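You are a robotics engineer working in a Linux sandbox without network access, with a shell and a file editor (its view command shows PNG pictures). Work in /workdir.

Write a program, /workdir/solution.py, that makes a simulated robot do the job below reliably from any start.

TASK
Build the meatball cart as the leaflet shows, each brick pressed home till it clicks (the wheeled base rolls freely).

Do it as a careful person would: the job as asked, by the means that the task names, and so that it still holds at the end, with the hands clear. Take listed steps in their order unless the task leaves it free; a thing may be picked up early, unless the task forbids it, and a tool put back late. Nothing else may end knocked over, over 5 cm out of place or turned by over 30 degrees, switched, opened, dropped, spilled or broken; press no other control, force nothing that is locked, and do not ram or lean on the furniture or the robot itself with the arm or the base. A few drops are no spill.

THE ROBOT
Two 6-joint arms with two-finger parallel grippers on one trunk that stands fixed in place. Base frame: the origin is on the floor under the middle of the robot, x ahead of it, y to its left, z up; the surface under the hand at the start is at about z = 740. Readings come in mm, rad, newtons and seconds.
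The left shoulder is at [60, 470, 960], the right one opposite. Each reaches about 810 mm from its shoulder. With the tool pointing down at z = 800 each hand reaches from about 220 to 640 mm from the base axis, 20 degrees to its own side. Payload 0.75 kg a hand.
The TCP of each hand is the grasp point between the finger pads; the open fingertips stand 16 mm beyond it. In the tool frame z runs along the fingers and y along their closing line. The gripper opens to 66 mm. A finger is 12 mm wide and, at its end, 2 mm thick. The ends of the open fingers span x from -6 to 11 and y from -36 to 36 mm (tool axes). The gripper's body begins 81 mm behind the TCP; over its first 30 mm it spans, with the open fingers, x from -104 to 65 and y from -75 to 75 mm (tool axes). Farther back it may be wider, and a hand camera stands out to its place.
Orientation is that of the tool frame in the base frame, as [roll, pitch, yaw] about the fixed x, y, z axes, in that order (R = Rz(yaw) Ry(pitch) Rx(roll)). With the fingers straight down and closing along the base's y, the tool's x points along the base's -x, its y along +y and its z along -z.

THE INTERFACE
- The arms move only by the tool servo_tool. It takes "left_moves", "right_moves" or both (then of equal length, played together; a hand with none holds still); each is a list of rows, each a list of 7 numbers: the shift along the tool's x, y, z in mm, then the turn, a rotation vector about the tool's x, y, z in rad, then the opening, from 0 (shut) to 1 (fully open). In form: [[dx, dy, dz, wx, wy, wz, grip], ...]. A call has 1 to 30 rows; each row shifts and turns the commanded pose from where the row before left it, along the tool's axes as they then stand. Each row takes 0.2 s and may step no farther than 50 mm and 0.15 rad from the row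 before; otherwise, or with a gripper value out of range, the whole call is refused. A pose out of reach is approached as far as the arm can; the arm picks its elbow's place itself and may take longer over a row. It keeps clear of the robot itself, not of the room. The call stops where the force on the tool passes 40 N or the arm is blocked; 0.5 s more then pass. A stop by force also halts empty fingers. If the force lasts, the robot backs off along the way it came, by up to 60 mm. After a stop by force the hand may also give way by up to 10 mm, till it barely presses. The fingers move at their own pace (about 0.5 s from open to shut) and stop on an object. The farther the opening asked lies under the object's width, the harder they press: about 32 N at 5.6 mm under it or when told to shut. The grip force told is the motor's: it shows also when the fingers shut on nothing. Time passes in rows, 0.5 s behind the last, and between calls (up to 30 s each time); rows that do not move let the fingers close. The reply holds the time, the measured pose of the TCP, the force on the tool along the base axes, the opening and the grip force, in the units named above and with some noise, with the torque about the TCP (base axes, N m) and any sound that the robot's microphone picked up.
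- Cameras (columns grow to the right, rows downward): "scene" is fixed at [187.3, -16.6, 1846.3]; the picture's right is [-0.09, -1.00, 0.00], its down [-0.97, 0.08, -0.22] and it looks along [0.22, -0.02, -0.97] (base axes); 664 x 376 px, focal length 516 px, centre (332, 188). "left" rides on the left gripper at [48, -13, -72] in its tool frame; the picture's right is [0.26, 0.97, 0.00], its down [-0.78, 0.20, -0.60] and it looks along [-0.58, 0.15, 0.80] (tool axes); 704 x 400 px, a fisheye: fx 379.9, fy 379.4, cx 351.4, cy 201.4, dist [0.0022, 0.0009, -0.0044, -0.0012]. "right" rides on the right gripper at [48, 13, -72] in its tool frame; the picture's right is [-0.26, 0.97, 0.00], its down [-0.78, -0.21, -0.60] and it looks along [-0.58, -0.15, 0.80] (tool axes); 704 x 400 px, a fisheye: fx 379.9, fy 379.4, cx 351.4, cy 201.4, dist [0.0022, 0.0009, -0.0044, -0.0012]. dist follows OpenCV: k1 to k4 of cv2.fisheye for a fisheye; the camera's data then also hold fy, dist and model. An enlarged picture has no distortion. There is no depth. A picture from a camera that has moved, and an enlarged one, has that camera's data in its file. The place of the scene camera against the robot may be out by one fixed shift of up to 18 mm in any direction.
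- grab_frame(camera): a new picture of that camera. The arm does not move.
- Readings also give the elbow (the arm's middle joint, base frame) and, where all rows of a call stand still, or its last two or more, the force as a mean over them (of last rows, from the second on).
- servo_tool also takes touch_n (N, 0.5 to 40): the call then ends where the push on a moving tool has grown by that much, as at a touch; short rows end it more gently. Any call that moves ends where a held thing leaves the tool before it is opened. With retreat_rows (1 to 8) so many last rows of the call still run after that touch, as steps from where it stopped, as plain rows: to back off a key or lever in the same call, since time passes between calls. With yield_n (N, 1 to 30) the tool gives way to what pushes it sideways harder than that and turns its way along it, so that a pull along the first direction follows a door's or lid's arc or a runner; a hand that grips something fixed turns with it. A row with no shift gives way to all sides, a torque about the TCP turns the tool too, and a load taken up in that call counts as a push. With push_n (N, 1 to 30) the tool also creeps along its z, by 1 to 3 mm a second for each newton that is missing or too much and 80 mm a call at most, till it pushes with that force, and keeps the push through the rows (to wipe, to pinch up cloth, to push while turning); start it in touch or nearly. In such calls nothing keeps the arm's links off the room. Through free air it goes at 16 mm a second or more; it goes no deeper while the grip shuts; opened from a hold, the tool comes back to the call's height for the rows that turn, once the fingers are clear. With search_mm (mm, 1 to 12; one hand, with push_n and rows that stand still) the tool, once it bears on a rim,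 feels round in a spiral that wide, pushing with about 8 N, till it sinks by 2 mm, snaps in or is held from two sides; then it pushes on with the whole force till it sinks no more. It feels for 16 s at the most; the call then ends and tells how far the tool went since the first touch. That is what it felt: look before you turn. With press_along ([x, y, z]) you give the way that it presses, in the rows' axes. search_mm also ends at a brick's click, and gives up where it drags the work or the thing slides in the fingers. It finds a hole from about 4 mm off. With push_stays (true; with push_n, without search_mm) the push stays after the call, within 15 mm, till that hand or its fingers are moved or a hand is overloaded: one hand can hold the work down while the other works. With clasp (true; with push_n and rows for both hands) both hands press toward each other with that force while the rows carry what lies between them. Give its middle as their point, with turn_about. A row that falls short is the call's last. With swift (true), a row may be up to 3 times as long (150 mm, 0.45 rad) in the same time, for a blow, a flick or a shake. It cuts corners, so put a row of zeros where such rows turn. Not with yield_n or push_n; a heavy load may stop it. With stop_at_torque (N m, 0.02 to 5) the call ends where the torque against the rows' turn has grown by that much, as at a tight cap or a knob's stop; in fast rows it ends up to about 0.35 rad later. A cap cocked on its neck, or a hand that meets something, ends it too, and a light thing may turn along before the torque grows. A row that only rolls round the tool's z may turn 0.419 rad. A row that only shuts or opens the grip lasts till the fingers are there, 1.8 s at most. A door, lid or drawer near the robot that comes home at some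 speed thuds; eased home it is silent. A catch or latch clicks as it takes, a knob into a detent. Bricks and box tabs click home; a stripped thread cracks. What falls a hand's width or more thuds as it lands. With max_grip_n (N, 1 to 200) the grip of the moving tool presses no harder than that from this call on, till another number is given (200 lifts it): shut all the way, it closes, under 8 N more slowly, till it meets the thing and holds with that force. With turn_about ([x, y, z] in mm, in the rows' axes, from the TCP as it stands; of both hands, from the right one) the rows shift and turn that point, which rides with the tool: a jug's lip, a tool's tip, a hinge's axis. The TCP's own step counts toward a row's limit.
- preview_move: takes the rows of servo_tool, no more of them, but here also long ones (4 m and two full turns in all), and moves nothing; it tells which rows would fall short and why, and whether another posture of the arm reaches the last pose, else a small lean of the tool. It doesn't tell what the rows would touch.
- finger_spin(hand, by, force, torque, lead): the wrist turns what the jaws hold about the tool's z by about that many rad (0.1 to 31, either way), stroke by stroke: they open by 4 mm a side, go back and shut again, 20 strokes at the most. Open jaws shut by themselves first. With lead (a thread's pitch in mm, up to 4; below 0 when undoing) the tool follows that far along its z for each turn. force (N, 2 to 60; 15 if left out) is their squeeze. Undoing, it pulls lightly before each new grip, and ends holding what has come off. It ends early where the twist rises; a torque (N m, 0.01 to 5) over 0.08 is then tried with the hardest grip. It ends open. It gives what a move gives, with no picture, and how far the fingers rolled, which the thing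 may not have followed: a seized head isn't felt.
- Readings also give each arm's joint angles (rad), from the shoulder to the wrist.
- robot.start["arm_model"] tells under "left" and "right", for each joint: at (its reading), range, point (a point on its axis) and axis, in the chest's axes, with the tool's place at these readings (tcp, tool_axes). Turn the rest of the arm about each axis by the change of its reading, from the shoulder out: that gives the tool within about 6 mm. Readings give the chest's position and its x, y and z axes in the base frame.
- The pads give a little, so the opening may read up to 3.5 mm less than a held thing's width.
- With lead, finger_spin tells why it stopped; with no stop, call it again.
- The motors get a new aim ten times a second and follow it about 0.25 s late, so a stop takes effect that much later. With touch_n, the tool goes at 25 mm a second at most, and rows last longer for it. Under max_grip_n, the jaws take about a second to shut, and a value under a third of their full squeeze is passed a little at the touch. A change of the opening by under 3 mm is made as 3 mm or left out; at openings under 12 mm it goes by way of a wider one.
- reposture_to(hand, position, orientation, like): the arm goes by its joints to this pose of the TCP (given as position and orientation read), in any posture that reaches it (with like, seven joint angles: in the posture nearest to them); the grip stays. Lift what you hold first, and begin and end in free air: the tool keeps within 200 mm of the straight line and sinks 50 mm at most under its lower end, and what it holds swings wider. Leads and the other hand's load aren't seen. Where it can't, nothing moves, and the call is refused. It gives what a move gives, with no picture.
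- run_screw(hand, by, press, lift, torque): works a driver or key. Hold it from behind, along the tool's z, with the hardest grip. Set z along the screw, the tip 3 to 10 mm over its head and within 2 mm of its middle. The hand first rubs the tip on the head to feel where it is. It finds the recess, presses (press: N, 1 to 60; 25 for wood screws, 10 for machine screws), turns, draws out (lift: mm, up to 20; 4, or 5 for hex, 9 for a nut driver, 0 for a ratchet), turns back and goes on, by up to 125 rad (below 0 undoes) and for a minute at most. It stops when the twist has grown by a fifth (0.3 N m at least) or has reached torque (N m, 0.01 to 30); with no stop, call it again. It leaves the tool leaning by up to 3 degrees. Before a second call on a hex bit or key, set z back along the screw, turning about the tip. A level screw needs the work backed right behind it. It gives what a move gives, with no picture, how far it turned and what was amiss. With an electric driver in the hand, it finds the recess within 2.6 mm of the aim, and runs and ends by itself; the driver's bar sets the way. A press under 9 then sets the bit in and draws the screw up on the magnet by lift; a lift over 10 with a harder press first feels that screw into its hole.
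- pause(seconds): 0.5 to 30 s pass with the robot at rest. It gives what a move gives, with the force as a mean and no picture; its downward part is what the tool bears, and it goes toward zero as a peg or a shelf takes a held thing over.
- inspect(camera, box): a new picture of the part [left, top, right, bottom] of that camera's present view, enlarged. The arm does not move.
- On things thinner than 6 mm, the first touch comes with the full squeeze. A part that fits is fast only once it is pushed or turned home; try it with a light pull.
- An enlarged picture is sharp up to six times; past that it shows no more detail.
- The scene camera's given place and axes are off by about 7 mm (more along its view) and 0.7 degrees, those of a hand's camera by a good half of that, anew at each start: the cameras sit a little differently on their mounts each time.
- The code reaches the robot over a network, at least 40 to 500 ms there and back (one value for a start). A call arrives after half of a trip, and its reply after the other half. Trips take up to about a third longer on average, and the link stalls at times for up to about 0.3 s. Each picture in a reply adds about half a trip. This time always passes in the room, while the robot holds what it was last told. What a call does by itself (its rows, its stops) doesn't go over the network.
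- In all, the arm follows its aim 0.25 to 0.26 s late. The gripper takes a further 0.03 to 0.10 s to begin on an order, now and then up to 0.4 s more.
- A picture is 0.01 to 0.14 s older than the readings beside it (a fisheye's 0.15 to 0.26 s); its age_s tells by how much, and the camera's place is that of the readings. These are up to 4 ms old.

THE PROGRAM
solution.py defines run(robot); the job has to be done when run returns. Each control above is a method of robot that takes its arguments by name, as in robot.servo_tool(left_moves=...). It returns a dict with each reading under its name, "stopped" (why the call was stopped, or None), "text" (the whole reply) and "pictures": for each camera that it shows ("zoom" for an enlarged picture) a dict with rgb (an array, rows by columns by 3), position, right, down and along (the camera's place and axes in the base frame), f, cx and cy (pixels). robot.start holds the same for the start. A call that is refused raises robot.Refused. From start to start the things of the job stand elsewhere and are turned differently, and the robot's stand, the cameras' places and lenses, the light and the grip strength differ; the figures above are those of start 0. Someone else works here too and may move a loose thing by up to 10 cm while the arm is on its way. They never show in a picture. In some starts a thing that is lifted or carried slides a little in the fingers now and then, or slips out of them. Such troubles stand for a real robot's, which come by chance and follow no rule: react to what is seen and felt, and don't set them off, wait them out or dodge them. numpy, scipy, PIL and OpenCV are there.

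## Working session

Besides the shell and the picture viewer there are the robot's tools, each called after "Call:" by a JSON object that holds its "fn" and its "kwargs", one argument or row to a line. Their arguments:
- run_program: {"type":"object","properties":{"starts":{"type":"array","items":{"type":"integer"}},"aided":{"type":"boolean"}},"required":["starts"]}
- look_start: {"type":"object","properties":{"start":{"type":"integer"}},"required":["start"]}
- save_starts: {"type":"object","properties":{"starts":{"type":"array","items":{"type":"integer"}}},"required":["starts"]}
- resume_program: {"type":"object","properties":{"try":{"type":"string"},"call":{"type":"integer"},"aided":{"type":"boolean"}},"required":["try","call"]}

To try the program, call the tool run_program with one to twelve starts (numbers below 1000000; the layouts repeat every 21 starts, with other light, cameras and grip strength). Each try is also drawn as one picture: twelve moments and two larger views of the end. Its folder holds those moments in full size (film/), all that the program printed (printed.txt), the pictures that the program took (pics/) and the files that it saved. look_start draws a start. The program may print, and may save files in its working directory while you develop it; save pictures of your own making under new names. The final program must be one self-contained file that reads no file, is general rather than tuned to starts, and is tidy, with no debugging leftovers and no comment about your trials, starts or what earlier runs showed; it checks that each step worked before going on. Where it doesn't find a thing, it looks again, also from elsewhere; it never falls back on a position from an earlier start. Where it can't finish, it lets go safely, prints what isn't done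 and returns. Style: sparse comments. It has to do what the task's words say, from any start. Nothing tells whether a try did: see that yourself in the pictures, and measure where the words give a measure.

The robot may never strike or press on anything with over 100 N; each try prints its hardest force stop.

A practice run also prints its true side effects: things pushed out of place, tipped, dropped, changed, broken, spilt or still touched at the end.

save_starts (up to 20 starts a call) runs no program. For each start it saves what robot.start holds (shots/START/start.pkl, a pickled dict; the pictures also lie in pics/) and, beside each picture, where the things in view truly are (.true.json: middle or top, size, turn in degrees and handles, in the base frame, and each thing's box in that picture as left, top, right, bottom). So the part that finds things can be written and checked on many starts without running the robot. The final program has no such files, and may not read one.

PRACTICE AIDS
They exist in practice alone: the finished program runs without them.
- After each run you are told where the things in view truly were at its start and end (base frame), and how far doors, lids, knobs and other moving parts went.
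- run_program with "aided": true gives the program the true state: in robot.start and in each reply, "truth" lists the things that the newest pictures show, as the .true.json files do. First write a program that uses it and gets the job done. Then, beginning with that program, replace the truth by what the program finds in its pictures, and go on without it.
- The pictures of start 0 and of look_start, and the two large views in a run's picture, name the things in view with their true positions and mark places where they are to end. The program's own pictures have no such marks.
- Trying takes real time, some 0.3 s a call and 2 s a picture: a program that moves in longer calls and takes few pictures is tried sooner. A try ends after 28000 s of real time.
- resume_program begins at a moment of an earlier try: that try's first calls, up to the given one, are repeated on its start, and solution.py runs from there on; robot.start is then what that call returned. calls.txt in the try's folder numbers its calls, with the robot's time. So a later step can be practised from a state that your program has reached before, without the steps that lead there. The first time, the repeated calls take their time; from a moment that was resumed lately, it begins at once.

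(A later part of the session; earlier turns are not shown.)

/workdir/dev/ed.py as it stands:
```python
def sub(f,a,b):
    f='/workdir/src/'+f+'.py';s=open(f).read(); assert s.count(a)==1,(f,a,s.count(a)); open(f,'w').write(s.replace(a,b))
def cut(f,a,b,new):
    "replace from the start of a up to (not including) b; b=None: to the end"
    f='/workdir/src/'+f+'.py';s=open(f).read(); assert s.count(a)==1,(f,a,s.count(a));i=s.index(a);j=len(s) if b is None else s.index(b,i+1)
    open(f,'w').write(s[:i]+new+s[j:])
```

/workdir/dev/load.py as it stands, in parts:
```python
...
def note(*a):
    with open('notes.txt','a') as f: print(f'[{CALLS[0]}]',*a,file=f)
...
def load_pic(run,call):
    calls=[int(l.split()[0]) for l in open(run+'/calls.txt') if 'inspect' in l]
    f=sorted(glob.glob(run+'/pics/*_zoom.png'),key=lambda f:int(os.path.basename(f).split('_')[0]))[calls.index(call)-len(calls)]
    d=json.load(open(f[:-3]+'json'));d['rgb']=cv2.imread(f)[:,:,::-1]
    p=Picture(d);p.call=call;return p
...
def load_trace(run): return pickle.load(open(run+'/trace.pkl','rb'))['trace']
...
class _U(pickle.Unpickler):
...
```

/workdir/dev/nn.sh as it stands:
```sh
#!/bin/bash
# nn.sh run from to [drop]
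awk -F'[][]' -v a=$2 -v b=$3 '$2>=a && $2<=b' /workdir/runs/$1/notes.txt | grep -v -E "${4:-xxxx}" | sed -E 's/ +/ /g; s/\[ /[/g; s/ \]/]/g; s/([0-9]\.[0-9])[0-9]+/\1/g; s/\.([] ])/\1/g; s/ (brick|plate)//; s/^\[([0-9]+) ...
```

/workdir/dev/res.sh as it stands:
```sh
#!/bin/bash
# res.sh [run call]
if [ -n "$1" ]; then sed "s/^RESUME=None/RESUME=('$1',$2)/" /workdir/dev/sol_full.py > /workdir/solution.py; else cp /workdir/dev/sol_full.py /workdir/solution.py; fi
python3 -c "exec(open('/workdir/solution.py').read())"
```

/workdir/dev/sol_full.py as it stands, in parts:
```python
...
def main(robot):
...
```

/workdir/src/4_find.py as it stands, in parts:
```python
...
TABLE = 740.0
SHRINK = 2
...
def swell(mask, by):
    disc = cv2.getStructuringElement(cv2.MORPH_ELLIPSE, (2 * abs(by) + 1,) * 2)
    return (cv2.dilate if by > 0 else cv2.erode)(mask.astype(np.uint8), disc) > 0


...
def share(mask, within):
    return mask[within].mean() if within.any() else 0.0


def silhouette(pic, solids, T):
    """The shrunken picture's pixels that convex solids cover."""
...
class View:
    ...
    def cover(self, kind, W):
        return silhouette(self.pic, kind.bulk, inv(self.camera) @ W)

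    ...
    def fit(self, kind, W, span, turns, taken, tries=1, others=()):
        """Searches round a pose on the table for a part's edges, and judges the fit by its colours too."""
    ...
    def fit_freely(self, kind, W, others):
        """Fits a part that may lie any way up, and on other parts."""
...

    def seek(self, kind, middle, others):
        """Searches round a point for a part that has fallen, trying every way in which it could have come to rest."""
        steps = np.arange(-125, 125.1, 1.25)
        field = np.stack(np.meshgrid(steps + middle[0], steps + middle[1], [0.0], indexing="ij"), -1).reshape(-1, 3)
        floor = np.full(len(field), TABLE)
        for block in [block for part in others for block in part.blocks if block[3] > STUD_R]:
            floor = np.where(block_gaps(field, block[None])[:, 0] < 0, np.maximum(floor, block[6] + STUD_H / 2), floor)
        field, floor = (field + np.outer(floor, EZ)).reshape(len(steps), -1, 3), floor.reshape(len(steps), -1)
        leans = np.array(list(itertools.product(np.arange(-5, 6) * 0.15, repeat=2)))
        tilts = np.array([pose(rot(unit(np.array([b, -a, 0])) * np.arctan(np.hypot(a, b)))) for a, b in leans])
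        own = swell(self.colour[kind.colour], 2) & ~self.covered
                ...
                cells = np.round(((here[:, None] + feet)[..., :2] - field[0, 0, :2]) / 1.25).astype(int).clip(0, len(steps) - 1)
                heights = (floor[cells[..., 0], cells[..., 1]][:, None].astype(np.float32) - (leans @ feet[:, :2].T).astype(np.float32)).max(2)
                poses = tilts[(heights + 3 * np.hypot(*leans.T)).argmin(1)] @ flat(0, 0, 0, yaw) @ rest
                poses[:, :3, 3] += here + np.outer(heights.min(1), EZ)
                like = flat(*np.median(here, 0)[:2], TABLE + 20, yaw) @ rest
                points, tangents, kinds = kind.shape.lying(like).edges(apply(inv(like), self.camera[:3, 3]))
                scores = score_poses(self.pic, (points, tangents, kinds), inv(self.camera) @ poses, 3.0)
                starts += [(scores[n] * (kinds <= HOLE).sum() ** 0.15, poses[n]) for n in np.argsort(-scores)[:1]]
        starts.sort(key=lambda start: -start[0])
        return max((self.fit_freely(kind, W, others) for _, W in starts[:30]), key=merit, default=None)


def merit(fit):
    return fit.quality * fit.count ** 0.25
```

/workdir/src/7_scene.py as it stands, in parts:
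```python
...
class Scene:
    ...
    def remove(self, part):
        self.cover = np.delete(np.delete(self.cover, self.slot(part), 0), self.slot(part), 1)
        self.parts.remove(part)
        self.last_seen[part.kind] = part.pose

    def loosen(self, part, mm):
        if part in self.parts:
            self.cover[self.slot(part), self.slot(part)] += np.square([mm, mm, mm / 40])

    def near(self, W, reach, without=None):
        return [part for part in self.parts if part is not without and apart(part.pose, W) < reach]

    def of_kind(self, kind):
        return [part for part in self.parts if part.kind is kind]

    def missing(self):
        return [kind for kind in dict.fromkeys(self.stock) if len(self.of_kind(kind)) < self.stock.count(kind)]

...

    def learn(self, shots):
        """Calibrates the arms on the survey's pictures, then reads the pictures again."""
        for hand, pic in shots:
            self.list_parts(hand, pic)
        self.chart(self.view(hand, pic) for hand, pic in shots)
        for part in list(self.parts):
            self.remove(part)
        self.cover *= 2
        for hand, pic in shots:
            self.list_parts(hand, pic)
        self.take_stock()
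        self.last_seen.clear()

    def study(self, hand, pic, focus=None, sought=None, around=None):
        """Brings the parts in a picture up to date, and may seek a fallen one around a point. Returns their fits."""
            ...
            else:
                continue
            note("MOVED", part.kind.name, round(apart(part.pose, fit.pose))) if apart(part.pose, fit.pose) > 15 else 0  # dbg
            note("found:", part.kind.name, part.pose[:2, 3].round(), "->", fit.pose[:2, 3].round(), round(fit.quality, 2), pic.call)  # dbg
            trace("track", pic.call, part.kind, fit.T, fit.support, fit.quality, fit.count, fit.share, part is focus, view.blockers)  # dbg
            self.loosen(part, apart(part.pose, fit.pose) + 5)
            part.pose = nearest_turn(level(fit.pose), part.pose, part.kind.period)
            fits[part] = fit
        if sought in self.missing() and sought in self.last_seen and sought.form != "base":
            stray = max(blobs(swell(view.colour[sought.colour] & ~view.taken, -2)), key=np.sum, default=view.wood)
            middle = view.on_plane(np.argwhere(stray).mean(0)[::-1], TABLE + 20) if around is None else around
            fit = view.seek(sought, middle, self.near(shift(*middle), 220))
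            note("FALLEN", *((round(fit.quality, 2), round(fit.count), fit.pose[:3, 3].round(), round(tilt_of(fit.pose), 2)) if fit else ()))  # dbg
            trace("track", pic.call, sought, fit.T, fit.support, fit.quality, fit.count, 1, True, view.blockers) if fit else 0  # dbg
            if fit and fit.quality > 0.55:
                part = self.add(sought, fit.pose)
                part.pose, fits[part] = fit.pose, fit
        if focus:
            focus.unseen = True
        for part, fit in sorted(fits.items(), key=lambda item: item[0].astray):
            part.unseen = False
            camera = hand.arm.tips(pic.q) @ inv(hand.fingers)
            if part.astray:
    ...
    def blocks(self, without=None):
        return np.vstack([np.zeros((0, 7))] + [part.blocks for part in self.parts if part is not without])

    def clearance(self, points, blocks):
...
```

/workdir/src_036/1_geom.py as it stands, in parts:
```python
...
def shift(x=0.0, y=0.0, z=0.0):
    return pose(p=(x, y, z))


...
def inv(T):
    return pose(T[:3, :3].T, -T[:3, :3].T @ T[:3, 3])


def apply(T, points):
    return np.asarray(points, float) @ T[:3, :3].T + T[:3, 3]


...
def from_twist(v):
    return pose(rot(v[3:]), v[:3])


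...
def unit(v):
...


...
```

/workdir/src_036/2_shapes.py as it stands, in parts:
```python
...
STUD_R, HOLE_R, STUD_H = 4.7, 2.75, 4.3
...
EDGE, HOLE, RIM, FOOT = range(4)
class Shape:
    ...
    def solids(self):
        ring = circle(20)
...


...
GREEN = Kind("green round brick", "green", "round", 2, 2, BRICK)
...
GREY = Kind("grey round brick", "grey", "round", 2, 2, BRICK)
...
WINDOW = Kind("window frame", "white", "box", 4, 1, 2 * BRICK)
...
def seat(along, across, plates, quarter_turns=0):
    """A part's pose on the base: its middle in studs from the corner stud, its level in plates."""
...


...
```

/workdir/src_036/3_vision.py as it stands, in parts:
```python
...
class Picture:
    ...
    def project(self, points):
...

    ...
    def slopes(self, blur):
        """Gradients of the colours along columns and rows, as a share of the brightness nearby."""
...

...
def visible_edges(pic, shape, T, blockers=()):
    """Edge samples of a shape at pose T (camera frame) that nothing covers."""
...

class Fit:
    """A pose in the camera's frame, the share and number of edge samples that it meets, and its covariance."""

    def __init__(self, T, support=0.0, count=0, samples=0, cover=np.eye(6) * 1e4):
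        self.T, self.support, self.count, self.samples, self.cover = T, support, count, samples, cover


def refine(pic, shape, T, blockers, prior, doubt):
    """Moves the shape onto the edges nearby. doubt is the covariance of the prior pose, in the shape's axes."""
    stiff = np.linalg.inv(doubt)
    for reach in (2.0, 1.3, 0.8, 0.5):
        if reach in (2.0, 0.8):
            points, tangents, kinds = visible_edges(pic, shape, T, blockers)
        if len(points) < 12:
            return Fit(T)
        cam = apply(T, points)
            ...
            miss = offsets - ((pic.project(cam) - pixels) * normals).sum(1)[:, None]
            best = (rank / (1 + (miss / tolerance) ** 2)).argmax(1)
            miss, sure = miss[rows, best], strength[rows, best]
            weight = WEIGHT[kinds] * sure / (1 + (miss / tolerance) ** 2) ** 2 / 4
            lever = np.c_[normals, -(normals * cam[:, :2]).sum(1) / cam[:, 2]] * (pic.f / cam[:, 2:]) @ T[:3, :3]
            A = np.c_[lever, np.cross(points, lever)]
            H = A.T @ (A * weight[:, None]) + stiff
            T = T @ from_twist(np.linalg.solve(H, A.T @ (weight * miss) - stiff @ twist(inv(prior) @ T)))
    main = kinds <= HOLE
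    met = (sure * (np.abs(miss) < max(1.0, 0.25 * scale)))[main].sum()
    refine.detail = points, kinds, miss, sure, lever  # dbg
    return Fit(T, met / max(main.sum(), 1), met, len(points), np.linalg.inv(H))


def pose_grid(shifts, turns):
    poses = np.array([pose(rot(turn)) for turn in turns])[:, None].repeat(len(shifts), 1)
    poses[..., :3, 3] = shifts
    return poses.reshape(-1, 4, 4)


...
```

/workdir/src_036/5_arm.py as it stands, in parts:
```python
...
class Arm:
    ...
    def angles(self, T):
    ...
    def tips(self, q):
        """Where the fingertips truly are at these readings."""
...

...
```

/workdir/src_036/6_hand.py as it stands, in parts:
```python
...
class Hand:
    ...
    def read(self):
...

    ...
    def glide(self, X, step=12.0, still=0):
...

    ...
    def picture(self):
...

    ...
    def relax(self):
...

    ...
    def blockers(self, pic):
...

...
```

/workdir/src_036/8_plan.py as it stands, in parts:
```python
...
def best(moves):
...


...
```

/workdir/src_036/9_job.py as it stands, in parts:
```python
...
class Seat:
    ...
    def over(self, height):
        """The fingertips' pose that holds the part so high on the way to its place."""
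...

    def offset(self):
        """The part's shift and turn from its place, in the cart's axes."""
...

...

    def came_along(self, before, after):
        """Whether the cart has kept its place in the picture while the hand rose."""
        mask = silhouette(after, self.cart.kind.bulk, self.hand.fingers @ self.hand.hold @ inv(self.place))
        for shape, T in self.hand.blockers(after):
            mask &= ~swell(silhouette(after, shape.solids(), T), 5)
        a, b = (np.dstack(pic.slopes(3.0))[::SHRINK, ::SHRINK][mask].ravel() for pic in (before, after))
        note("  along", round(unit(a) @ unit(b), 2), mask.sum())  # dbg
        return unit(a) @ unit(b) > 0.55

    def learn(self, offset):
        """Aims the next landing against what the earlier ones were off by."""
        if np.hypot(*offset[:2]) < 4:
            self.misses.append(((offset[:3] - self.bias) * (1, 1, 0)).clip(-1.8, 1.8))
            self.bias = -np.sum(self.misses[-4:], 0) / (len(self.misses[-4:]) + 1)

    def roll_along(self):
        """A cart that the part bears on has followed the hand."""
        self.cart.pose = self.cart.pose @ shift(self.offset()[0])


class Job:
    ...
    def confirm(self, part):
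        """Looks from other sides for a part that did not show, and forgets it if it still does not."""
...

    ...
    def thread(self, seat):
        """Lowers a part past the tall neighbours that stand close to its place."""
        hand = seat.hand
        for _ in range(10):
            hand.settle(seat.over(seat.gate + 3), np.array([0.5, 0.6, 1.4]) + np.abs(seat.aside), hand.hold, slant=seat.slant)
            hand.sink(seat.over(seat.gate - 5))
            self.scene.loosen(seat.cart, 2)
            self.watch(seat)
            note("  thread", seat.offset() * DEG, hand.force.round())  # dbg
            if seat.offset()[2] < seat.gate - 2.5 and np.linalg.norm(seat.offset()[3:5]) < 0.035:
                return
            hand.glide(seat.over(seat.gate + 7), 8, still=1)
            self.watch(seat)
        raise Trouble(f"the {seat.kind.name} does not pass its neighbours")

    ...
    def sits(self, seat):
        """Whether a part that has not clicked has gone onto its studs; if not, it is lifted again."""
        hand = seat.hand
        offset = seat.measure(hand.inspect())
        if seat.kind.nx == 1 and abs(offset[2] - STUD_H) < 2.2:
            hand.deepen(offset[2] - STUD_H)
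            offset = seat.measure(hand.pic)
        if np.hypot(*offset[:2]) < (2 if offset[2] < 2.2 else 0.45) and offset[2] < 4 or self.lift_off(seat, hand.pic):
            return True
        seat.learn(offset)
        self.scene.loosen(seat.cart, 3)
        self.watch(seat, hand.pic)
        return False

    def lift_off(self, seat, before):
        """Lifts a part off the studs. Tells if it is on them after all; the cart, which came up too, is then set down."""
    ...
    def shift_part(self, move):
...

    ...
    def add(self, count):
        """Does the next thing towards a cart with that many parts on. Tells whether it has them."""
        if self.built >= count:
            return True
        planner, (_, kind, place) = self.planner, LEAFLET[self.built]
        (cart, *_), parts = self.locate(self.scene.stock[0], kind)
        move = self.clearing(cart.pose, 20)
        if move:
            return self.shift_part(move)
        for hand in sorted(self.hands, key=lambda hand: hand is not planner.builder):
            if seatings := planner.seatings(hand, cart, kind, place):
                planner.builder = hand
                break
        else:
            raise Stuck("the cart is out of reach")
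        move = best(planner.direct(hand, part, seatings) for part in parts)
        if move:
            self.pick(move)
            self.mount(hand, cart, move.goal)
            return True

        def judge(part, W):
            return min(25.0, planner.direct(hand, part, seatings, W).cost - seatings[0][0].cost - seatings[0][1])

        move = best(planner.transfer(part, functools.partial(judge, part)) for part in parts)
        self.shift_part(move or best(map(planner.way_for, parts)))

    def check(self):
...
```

View /tmp/s.png

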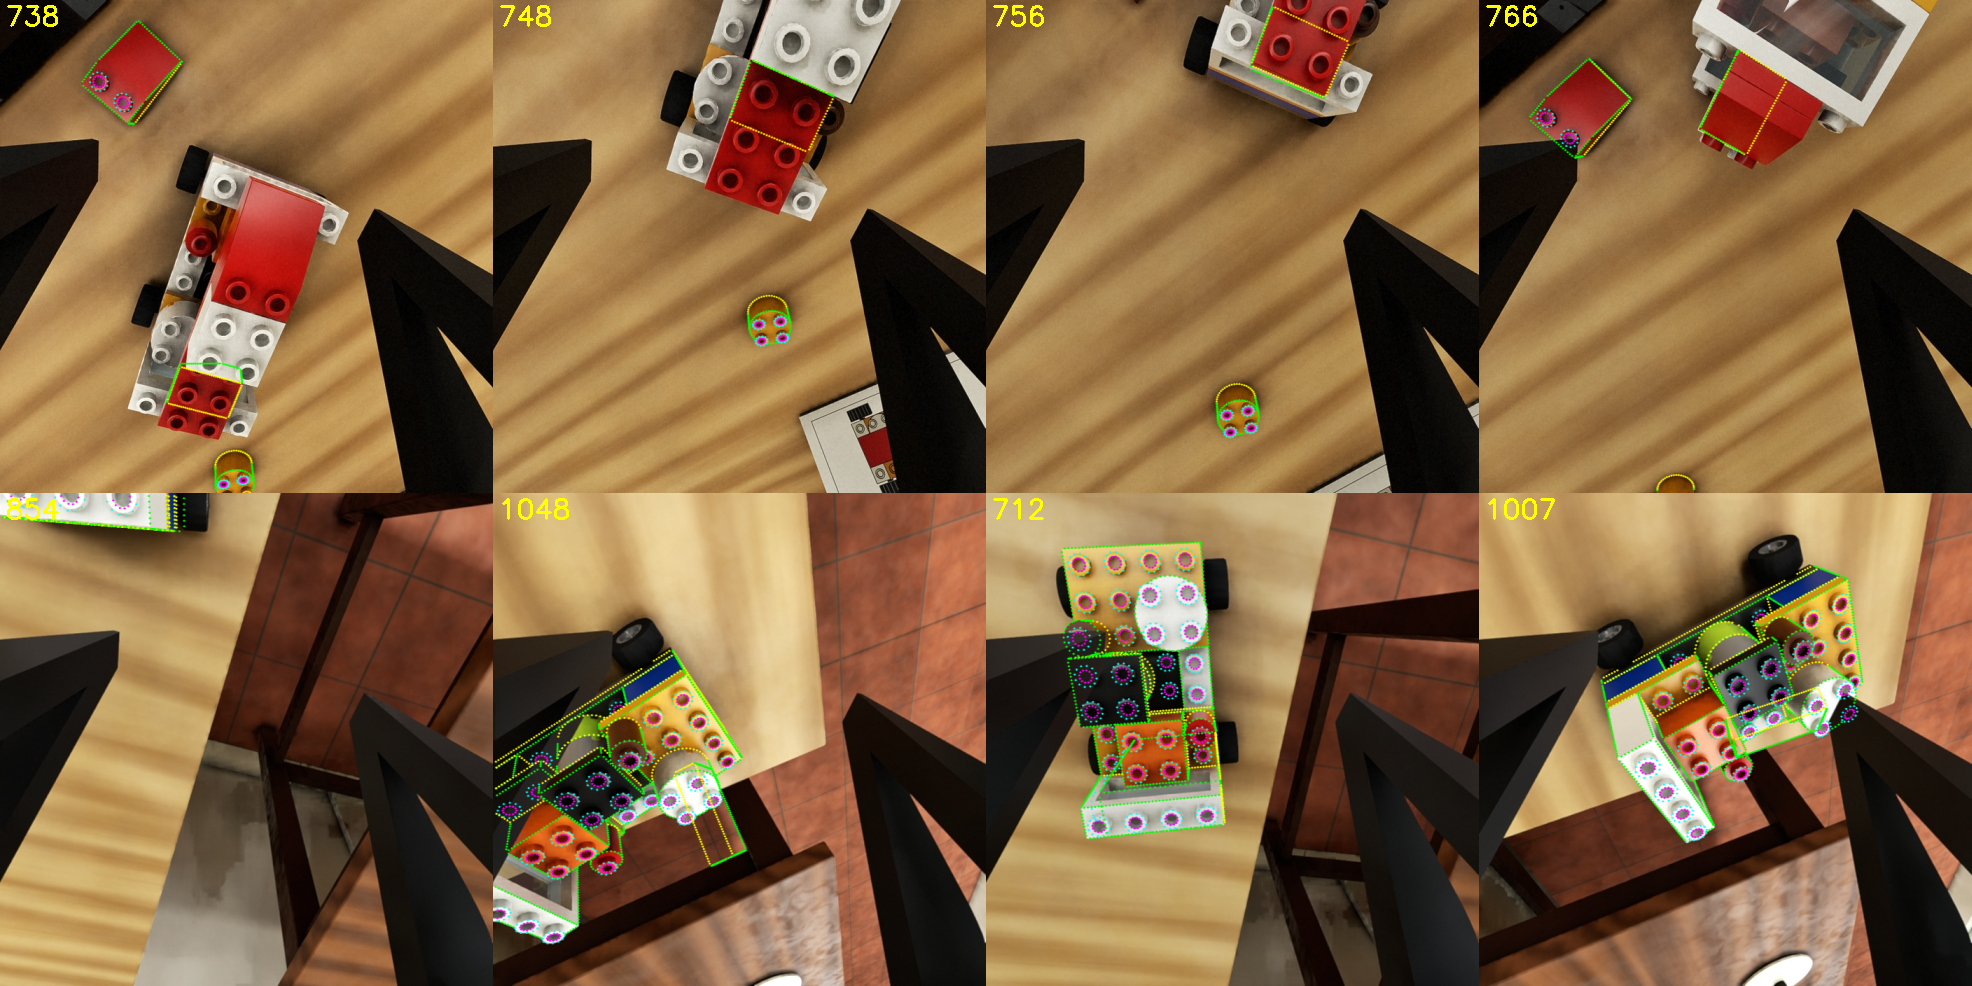

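```bash
cd /workdir && cat /tmp/t44.log; cat > /tmp/e2.py <<'E'
exec(open('/workdir/dev/ed.py').read())
cut('3_vision','class Fit:','def refine','''class Fit:
    """A pose in the camera's frame, its covariance, and the share, number and pixels of the edge samples that it meets."""

    def __init__(self, T, support=0.0, count=0, samples=0, cover=np.eye(6) * 1e4, met=np.zeros((0, 2))):
        self.T, self.support, self.count, self.samples, self.cover, self.met = T, support, count, samples, cover, met


''')
cut('3_vision','    main = kinds <= HOLE\n','\n\ndef pose_grid','''    main = kinds <= HOLE
    met = sure * (np.abs(miss) < max(1.0, 0.25 * scale)) * main
    refine.detail = points, kinds, miss, sure, lever  # dbg
    pixels = pic.project(apply(T, points[met > 0.5]))
    return Fit(T, met.sum() / max(main.sum(), 1), met.sum(), len(points), np.linalg.inv(H), pixels)
''')
sub('4_find','''    def seek(self, kind, middle, others):
        """Searches round a point for a part that has fallen, trying every way in which it could have come to rest."""
''','''    def resting_places(self, kind, middle, others):
        """The likeliest of all the ways in which a fallen part could have come to rest round a point."""
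''')
cut('4_find','        starts.sort(key=lambda start: -start[0])','\n\ndef merit','''        return [W for _, W in sorted(starts, key=lambda start: -start[0])[:30]]

    def seek(self, kind, middle, others, known):
        """The best fit of a fallen part, of those that do not just borrow the edges of known parts."""
        lines, unsure = np.zeros(self.pic.size[::-1], np.uint8), np.zeros_like(self.covered)
        for part in others:
            if part in known:
                points, tangents, _ = visible_edges(self.pic, part.kind.shape, known[part].T)
                ends = self.pic.project(apply(known[part].T, np.stack([points - tangents, points + tangents], 1)))
                cv2.polylines(lines, list((ends * 16).astype(np.int32)), False, 1, 3, shift=4)
            else:
                unsure |= self.cover(part.kind, part.pose)

        def new(fit):
            column, row = fit.met.round().astype(int).clip(0, self.pic.size - 1).T
            return np.sum(lines[row, column] == 0) > max(20, 0.3 * len(row)) and share(unsure, fit.mask) < 0.5

        fits = (self.fit_freely(kind, W, others) for W in self.resting_places(kind, middle, others))
        return max(filter(new, fits), key=merit, default=None)
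''')
sub('7_scene','''if sought in self.missing() and sought in self.last_seen and sought.form != "base":''','''if sought in self.missing() and sought in self.last_seen and self.of_kind(self.stock[0]):''')
sub('7_scene','''self.near(shift(*middle), 220))''','''self.near(shift(*middle), 260), fits)''')
sub('7_scene','''if fit and fit.quality > 0.55:''','''if fit and fit.quality > 0.68:''')
sub('7_scene','''        return np.vstack([np.zeros((0, 7))] + [part.blocks for part in self.parts if part is not without])
''','''        """All that stands on the table; a cart that is lost from sight may have rolled anywhere near."""
        lost = [(*W[:2, 3], 0, 200, 200, 200, TABLE + kind.height + STUD_H)
                for kind, W in self.last_seen.items() if kind.name == "cart" and kind in self.missing()]
        return np.vstack([np.zeros((0, 7)), *lost, *(part.blocks for part in self.parts if part is not without)])
''')
cut('9_job','    def came_along(','    def learn(','''    def came_along(self, before, after):
        """Whether the cart, or one of its parts, has kept its place in the picture while the hand rose."""
        T, free = self.hand.fingers @ self.hand.hold @ inv(self.place), np.ones(after.size[::-1] // SHRINK, bool)
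        for shape, at in self.hand.blockers(after):
            free &= ~swell(silhouette(after, shape.solids(), at), 5)
        a, b = (np.dstack(pic.slopes(3.0))[::SHRINK, ::SHRINK] for pic in (before, after))

        def likeness(mask):
            return unit(a[mask].ravel()) @ unit(b[mask].ravel())

        whole = silhouette(after, self.cart.kind.bulk, T) & free
        note("  along", round(likeness(whole), 2), whole.sum())  # dbg
        for corners in self.cart.kind.bulk[::-1]:
            mask = silhouette(after, [corners], T) & free
            free &= ~mask
            if mask.sum() > 1000 and likeness(mask) > 0.93:
                return True
        return likeness(whole) > 0.55

''')
sub('9_job','''        if np.hypot(*offset[:2]) < (2 if offset[2] < 2.2 else 0.45) and offset[2] < 4 or self.lift_off(seat, hand.pic):
''','''        deep = offset[2] < (3.2 if seat.offset()[2] < 2.1 else 2.2)
        if np.hypot(*offset[:2]) < (2.2 if deep else 0.45) and offset[2] < 4 or self.lift_off(seat, hand.pic):
''')
sub('9_job','''        hand = seat.hand
        hand.relax()
        if seat.clicked:
            return True
        hand.glide(seat.over(max(seat.hover + 4, seat.offset()[2] + 8)), 8, still=1)
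        if not seat.came_along(before, hand.picture()):
''','''        hand, pops = seat.hand, seat.hand.pops
        hand.relax()
        if seat.clicked:
            return True
        hand.glide(seat.over(max(seat.hover + 4, seat.offset()[2] + 8)), 8, still=1)
        if hand.pops == pops and not seat.came_along(before, hand.picture()):
''')
sub('9_job','''        self.shift_part(move or best(map(planner.way_for, parts)))
''','''        for part in [] if move else parts:
            part.unseen = True
            self.confirm(part)
        self.shift_part(move or best(map(planner.way_for, self.scene.of_kind(kind))))
''')
E
python3 /tmp/e2.py && cat dev/t42.py | head -30
```

```text
025_start0 20 missing [] maxerr [5.38 6.29] 16 [(2.1, 'yellow 3x4'), (2.3, 'red 2x8 pl'), (2.8, 'grey round')] 26
025_start3 20 missing [] maxerr [2.29 4.18] 16 [(2.7, 'yellow 3x4'), (2.8, 'yellow rou'), (2.9, 'window fra')] 27
025_start4 20 missing [] maxerr [1.67 4.02] 16 [(2.4, 'window fra'), (2.9, 'blue 2x4 b'), (2.9, 'red sloped')] 29
025_start5 20 missing [] maxerr [ 9.78 10.66] 16 [(1.8, 'red 1x1 ro'), (1.9, 'red sloped'), (1.9, 'wheeled ba')] 28
025_start8 20 missing [] maxerr [6.27 6.45] 16 [(1.5, 'brown 1x1 '), (2.1, 'white 2x2 '), (2.9, 'grey round')] 32
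import sys,glob,re
num=lambda s:[float(x) for x in re.findall(r'-?\d+\.?\d*',s)]
rows=[]
for pre in sys.argv[1:]:
  for f in sorted(glob.glob(f'/workdir/runs/{pre}*/notes.txt')):
    if '027_start10' in f: continue
    L=open(f).read().split('\n');name=None
    for i,l in enumerate(L):
        m=re.search('mount (.*) gate',l)
        if m: name=m.group(1)[:9]
        if '  land' in l and 'CLICK' not in l:
            v=num(l[l.index('[',3):]);seen=None;out='?';sl=''
            for x in L[i+1:]:
                if 'eased' in x and 'CLICK' in x: out='click';break
                if 'SLID' in x and not seen: sl='slid'
                if '  seen' in x: seen=num(x[x.index('[',3):])
                if '  hard' in x or 'CAME UP' in x: out='UP' if 'CAME' in x else 'in';break
                if '  along' in x and float(x.split()[2])<=.55: out='off %s'%x.split()[2];break
                if re.search('  land|DONE|TROUBLE',x): out='off' if 'land' in x else x.split()[1];break
            if seen: rows.append((v[6],f'{f[14:25]:11} {l.split()[0]:6} {name:9} z0 {v[2]:4.1f} z {v[6]:4.1f} F {v[7]:4.1f} seen {seen[0]:4.1f} {seen[1]:4.1f} {seen[2]:4.1f} sup {seen[6]:.2f} {out} {sl}'))
for z,r in sorted(rows):
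    if z<3.6 and 'yellow 3' not in r or ' in' not in r and z<3.6: print(r)
print(len(rows))
```

```bash
cd /workdir && cat > dev/t46.py <<'E'
exec(open('/workdir/dev/load.py').read())
import re,sys
os.chdir('/tmp')
def note(*a):
    if a[0]=='FALLEN': print('   ',*a)
class R: pass
for run,kind,calls in [('029_start6',WINDOW,(706,854,888,1034,1048)),('029_start15',GREEN,(203,)),('028_start11',GREY,(347,)),('027_start7',GREY,(470,))]:
    d='/workdir/runs/'+run;TR=load_trace(d)
    ck=max(c for c in (int(f.split('_')[-1][:-4]) for f in glob.glob(d+'/ck_*.pkl')) if c<calls[0])
    for c in calls:
        u=_U(open(f'{d}/ck_{ck}.pkl','rb'));u.robot=R();J,x=u.load()
        side=[l for l in open(d+'/calls.txt') if l.split()[0]==str(c)][0]
        h=J.hands['right' in side];h.load=None
        pic=load_pic(d,c);pic.q=h.arm.angles(pic.T@inv(from_twist(np.median(h.mounts,0))));pic.opening=65.9
        S=J.scene
        if kind not in S.missing(): S.remove(S.of_kind(kind)[0])
        f=[t for t in TR if t[0]=='track' and t[2]==c][-1]
        W=h.arm.tips(pic.q)@inv(h.fingers)@f[4];S.last_seen[kind]=W
        for p in S.parts: S.loosen(p,3)
        t0=time.process_time();print(run,c,'was',round(f[6],2),W[:3,3].round())
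        fits=S.study(h,pic,sought=kind,around=np.r_[W[:2,3],760]);print('    ',[p.kind.name for p in fits],round(time.process_time()-t0,1))
E
python3 dev/t46.py; cat /tmp/t44.log | tail -n +6
```

```text
029_start6 706 was 0.55 [505. 434. 855.]
    FALLEN 0.11 27 [468. 430. 839.] 2.45
     ['white 2x2 brick', 'red sloped brick', 'red sloped brick', 'cart'] 2.2
029_start6 854 was 0.79 [548. 408. 877.]
    FALLEN 0.37 40 [544. 428. 868.] 1.61
     [] 1.1
029_start6 888 was 0.88 [547. 409. 877.]
    FALLEN 0.23 40 [570. 377. 775.] 1.57
     [] 1.7
029_start6 1034 was 0.72 [410. 391. 820.]
    FALLEN 0.3 42 [429. 365. 839.] 1.57
     ['red sloped brick', 'cart'] 2.1
029_start6 1048 was 0.69 [459. 437. 790.]
    FALLEN 0.7 86 [459. 432. 793.] 2.15
     ['cart', 'window frame'] 3.9
029_start15 203 was 0.94 [485. 231. 773.]
    FALLEN 0.94 104 [485. 231. 773.] 0.01
     ['brown 1x1 round brick', 'red 1x1 round brick', 'yellow 3x4 plate', 'cart', 'green round brick'] 1.9
028_start11 347 was 0.92 [ 301. -100.  723.]
    FALLEN 0.43 29 [301. -99. 763.] 3.13
     [] 2.5
027_start7 470 was 0.79 [466. 396. 790.]
    FALLEN 0.36 40 [464. 395. 764.] 3.06
     [] 3.2
028_start7 20 missing [] maxerr [4.63 4.77] 16 [(2.3, 'orange 2x2'), (2.4, 'yellow 3x4'), (2.6, 'blue 2x4 b')] 28
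```

```bash
cd /workdir && sed -i 's/if fit and fit.quality > 0.68:/if fit and fit.quality > 0.72:/' src/7_scene.py; grep -E '^ *(346|347) ' runs/028_start11/calls.txt | cut -c1-150; bash dev/nn.sh 028_start11 325 350 | cut -c1-140; bash dev/nn.sh 027_start7 455 471 | cut -c1-140
```

```text
346 600.2 s servo_tool
347 600.3 s inspect
326 hard [6.7 0.0 -3.5] 25.3 
330 look cart (0.6, 343)
338 heard click
339 thumb [40 0 57.2] [-2.0 0.7 -0.5] [7 2.4 36.8] CLICK
342 look cart (0.8, 295)
342 DONE 5 yellow 3x4 loose 0 cpu 68
342 pick grey round right [402 -181] cost 8 tilt 0.6 off 0 z 6.2 open 45.6 
344 weak 0.0 0.4 1
344 gone: grey round [402 -181] 344
344 look grey round not seen
344 TROUBLE the grey round was not where it had been
347 FALLEN 0.9 81 [347 -188 739] 0.0
347 look 
347 pick grey round right [347 -188] cost 8 tilt -0.6 off 0 z 6.2 open 45.6 
349 look grey round (0.7, 75)
350 at [-0.6 -0.2 -0.0] [-9 -7 4]
458 weak 0.1 0.6 18
458 look grey round not seen
460 weak 0.0 0.4 14
460 gone: cart [418 254] 460
460 look cart not seen
462 weak 0.0 0.4 7
462 gone: grey round [523 466] 462
462 gone: red sloped [433 427] 462
462 look grey round not seen
464 look 
466 found: red sloped [523 344] -> [523 344] 0.8 466
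466 look 
468 found: cart [474 383] -> [474 383] 0.8 468
468 look 
470 FALLEN 0.7 82 [466 396 790] 0.0
470 look 
470 pick grey round left [466 396] cost 1 tilt -0.0 off 0 z 6.2 open 45.6 ASTRAY
```

```bash
cd /workdir && bash dev/res.sh && cat solution.py
```

```text
exec(open('/workdir/dev/load.py').read())
RESUME=None
real_run=run
def hook(J,x): pass
#HOOK
def run(robot):
    try: main(Counted(robot))
    finally: save_trace(robot)
def main(robot):
    if not RESUME: return real_run(robot)
    J,x=restore(robot,*RESUME)
    try:
        hook(J,x)
        once=[1];count=J.built+1
        if 'place' in x: J.persist(lambda:J.mount(x['hand'],x['cart'],x['place']) if once and once.pop() else J.add(count))
        J.assemble()
    except Stuck as e: print('Stopping',e)
    J.persist(J.retire);J.report()
```

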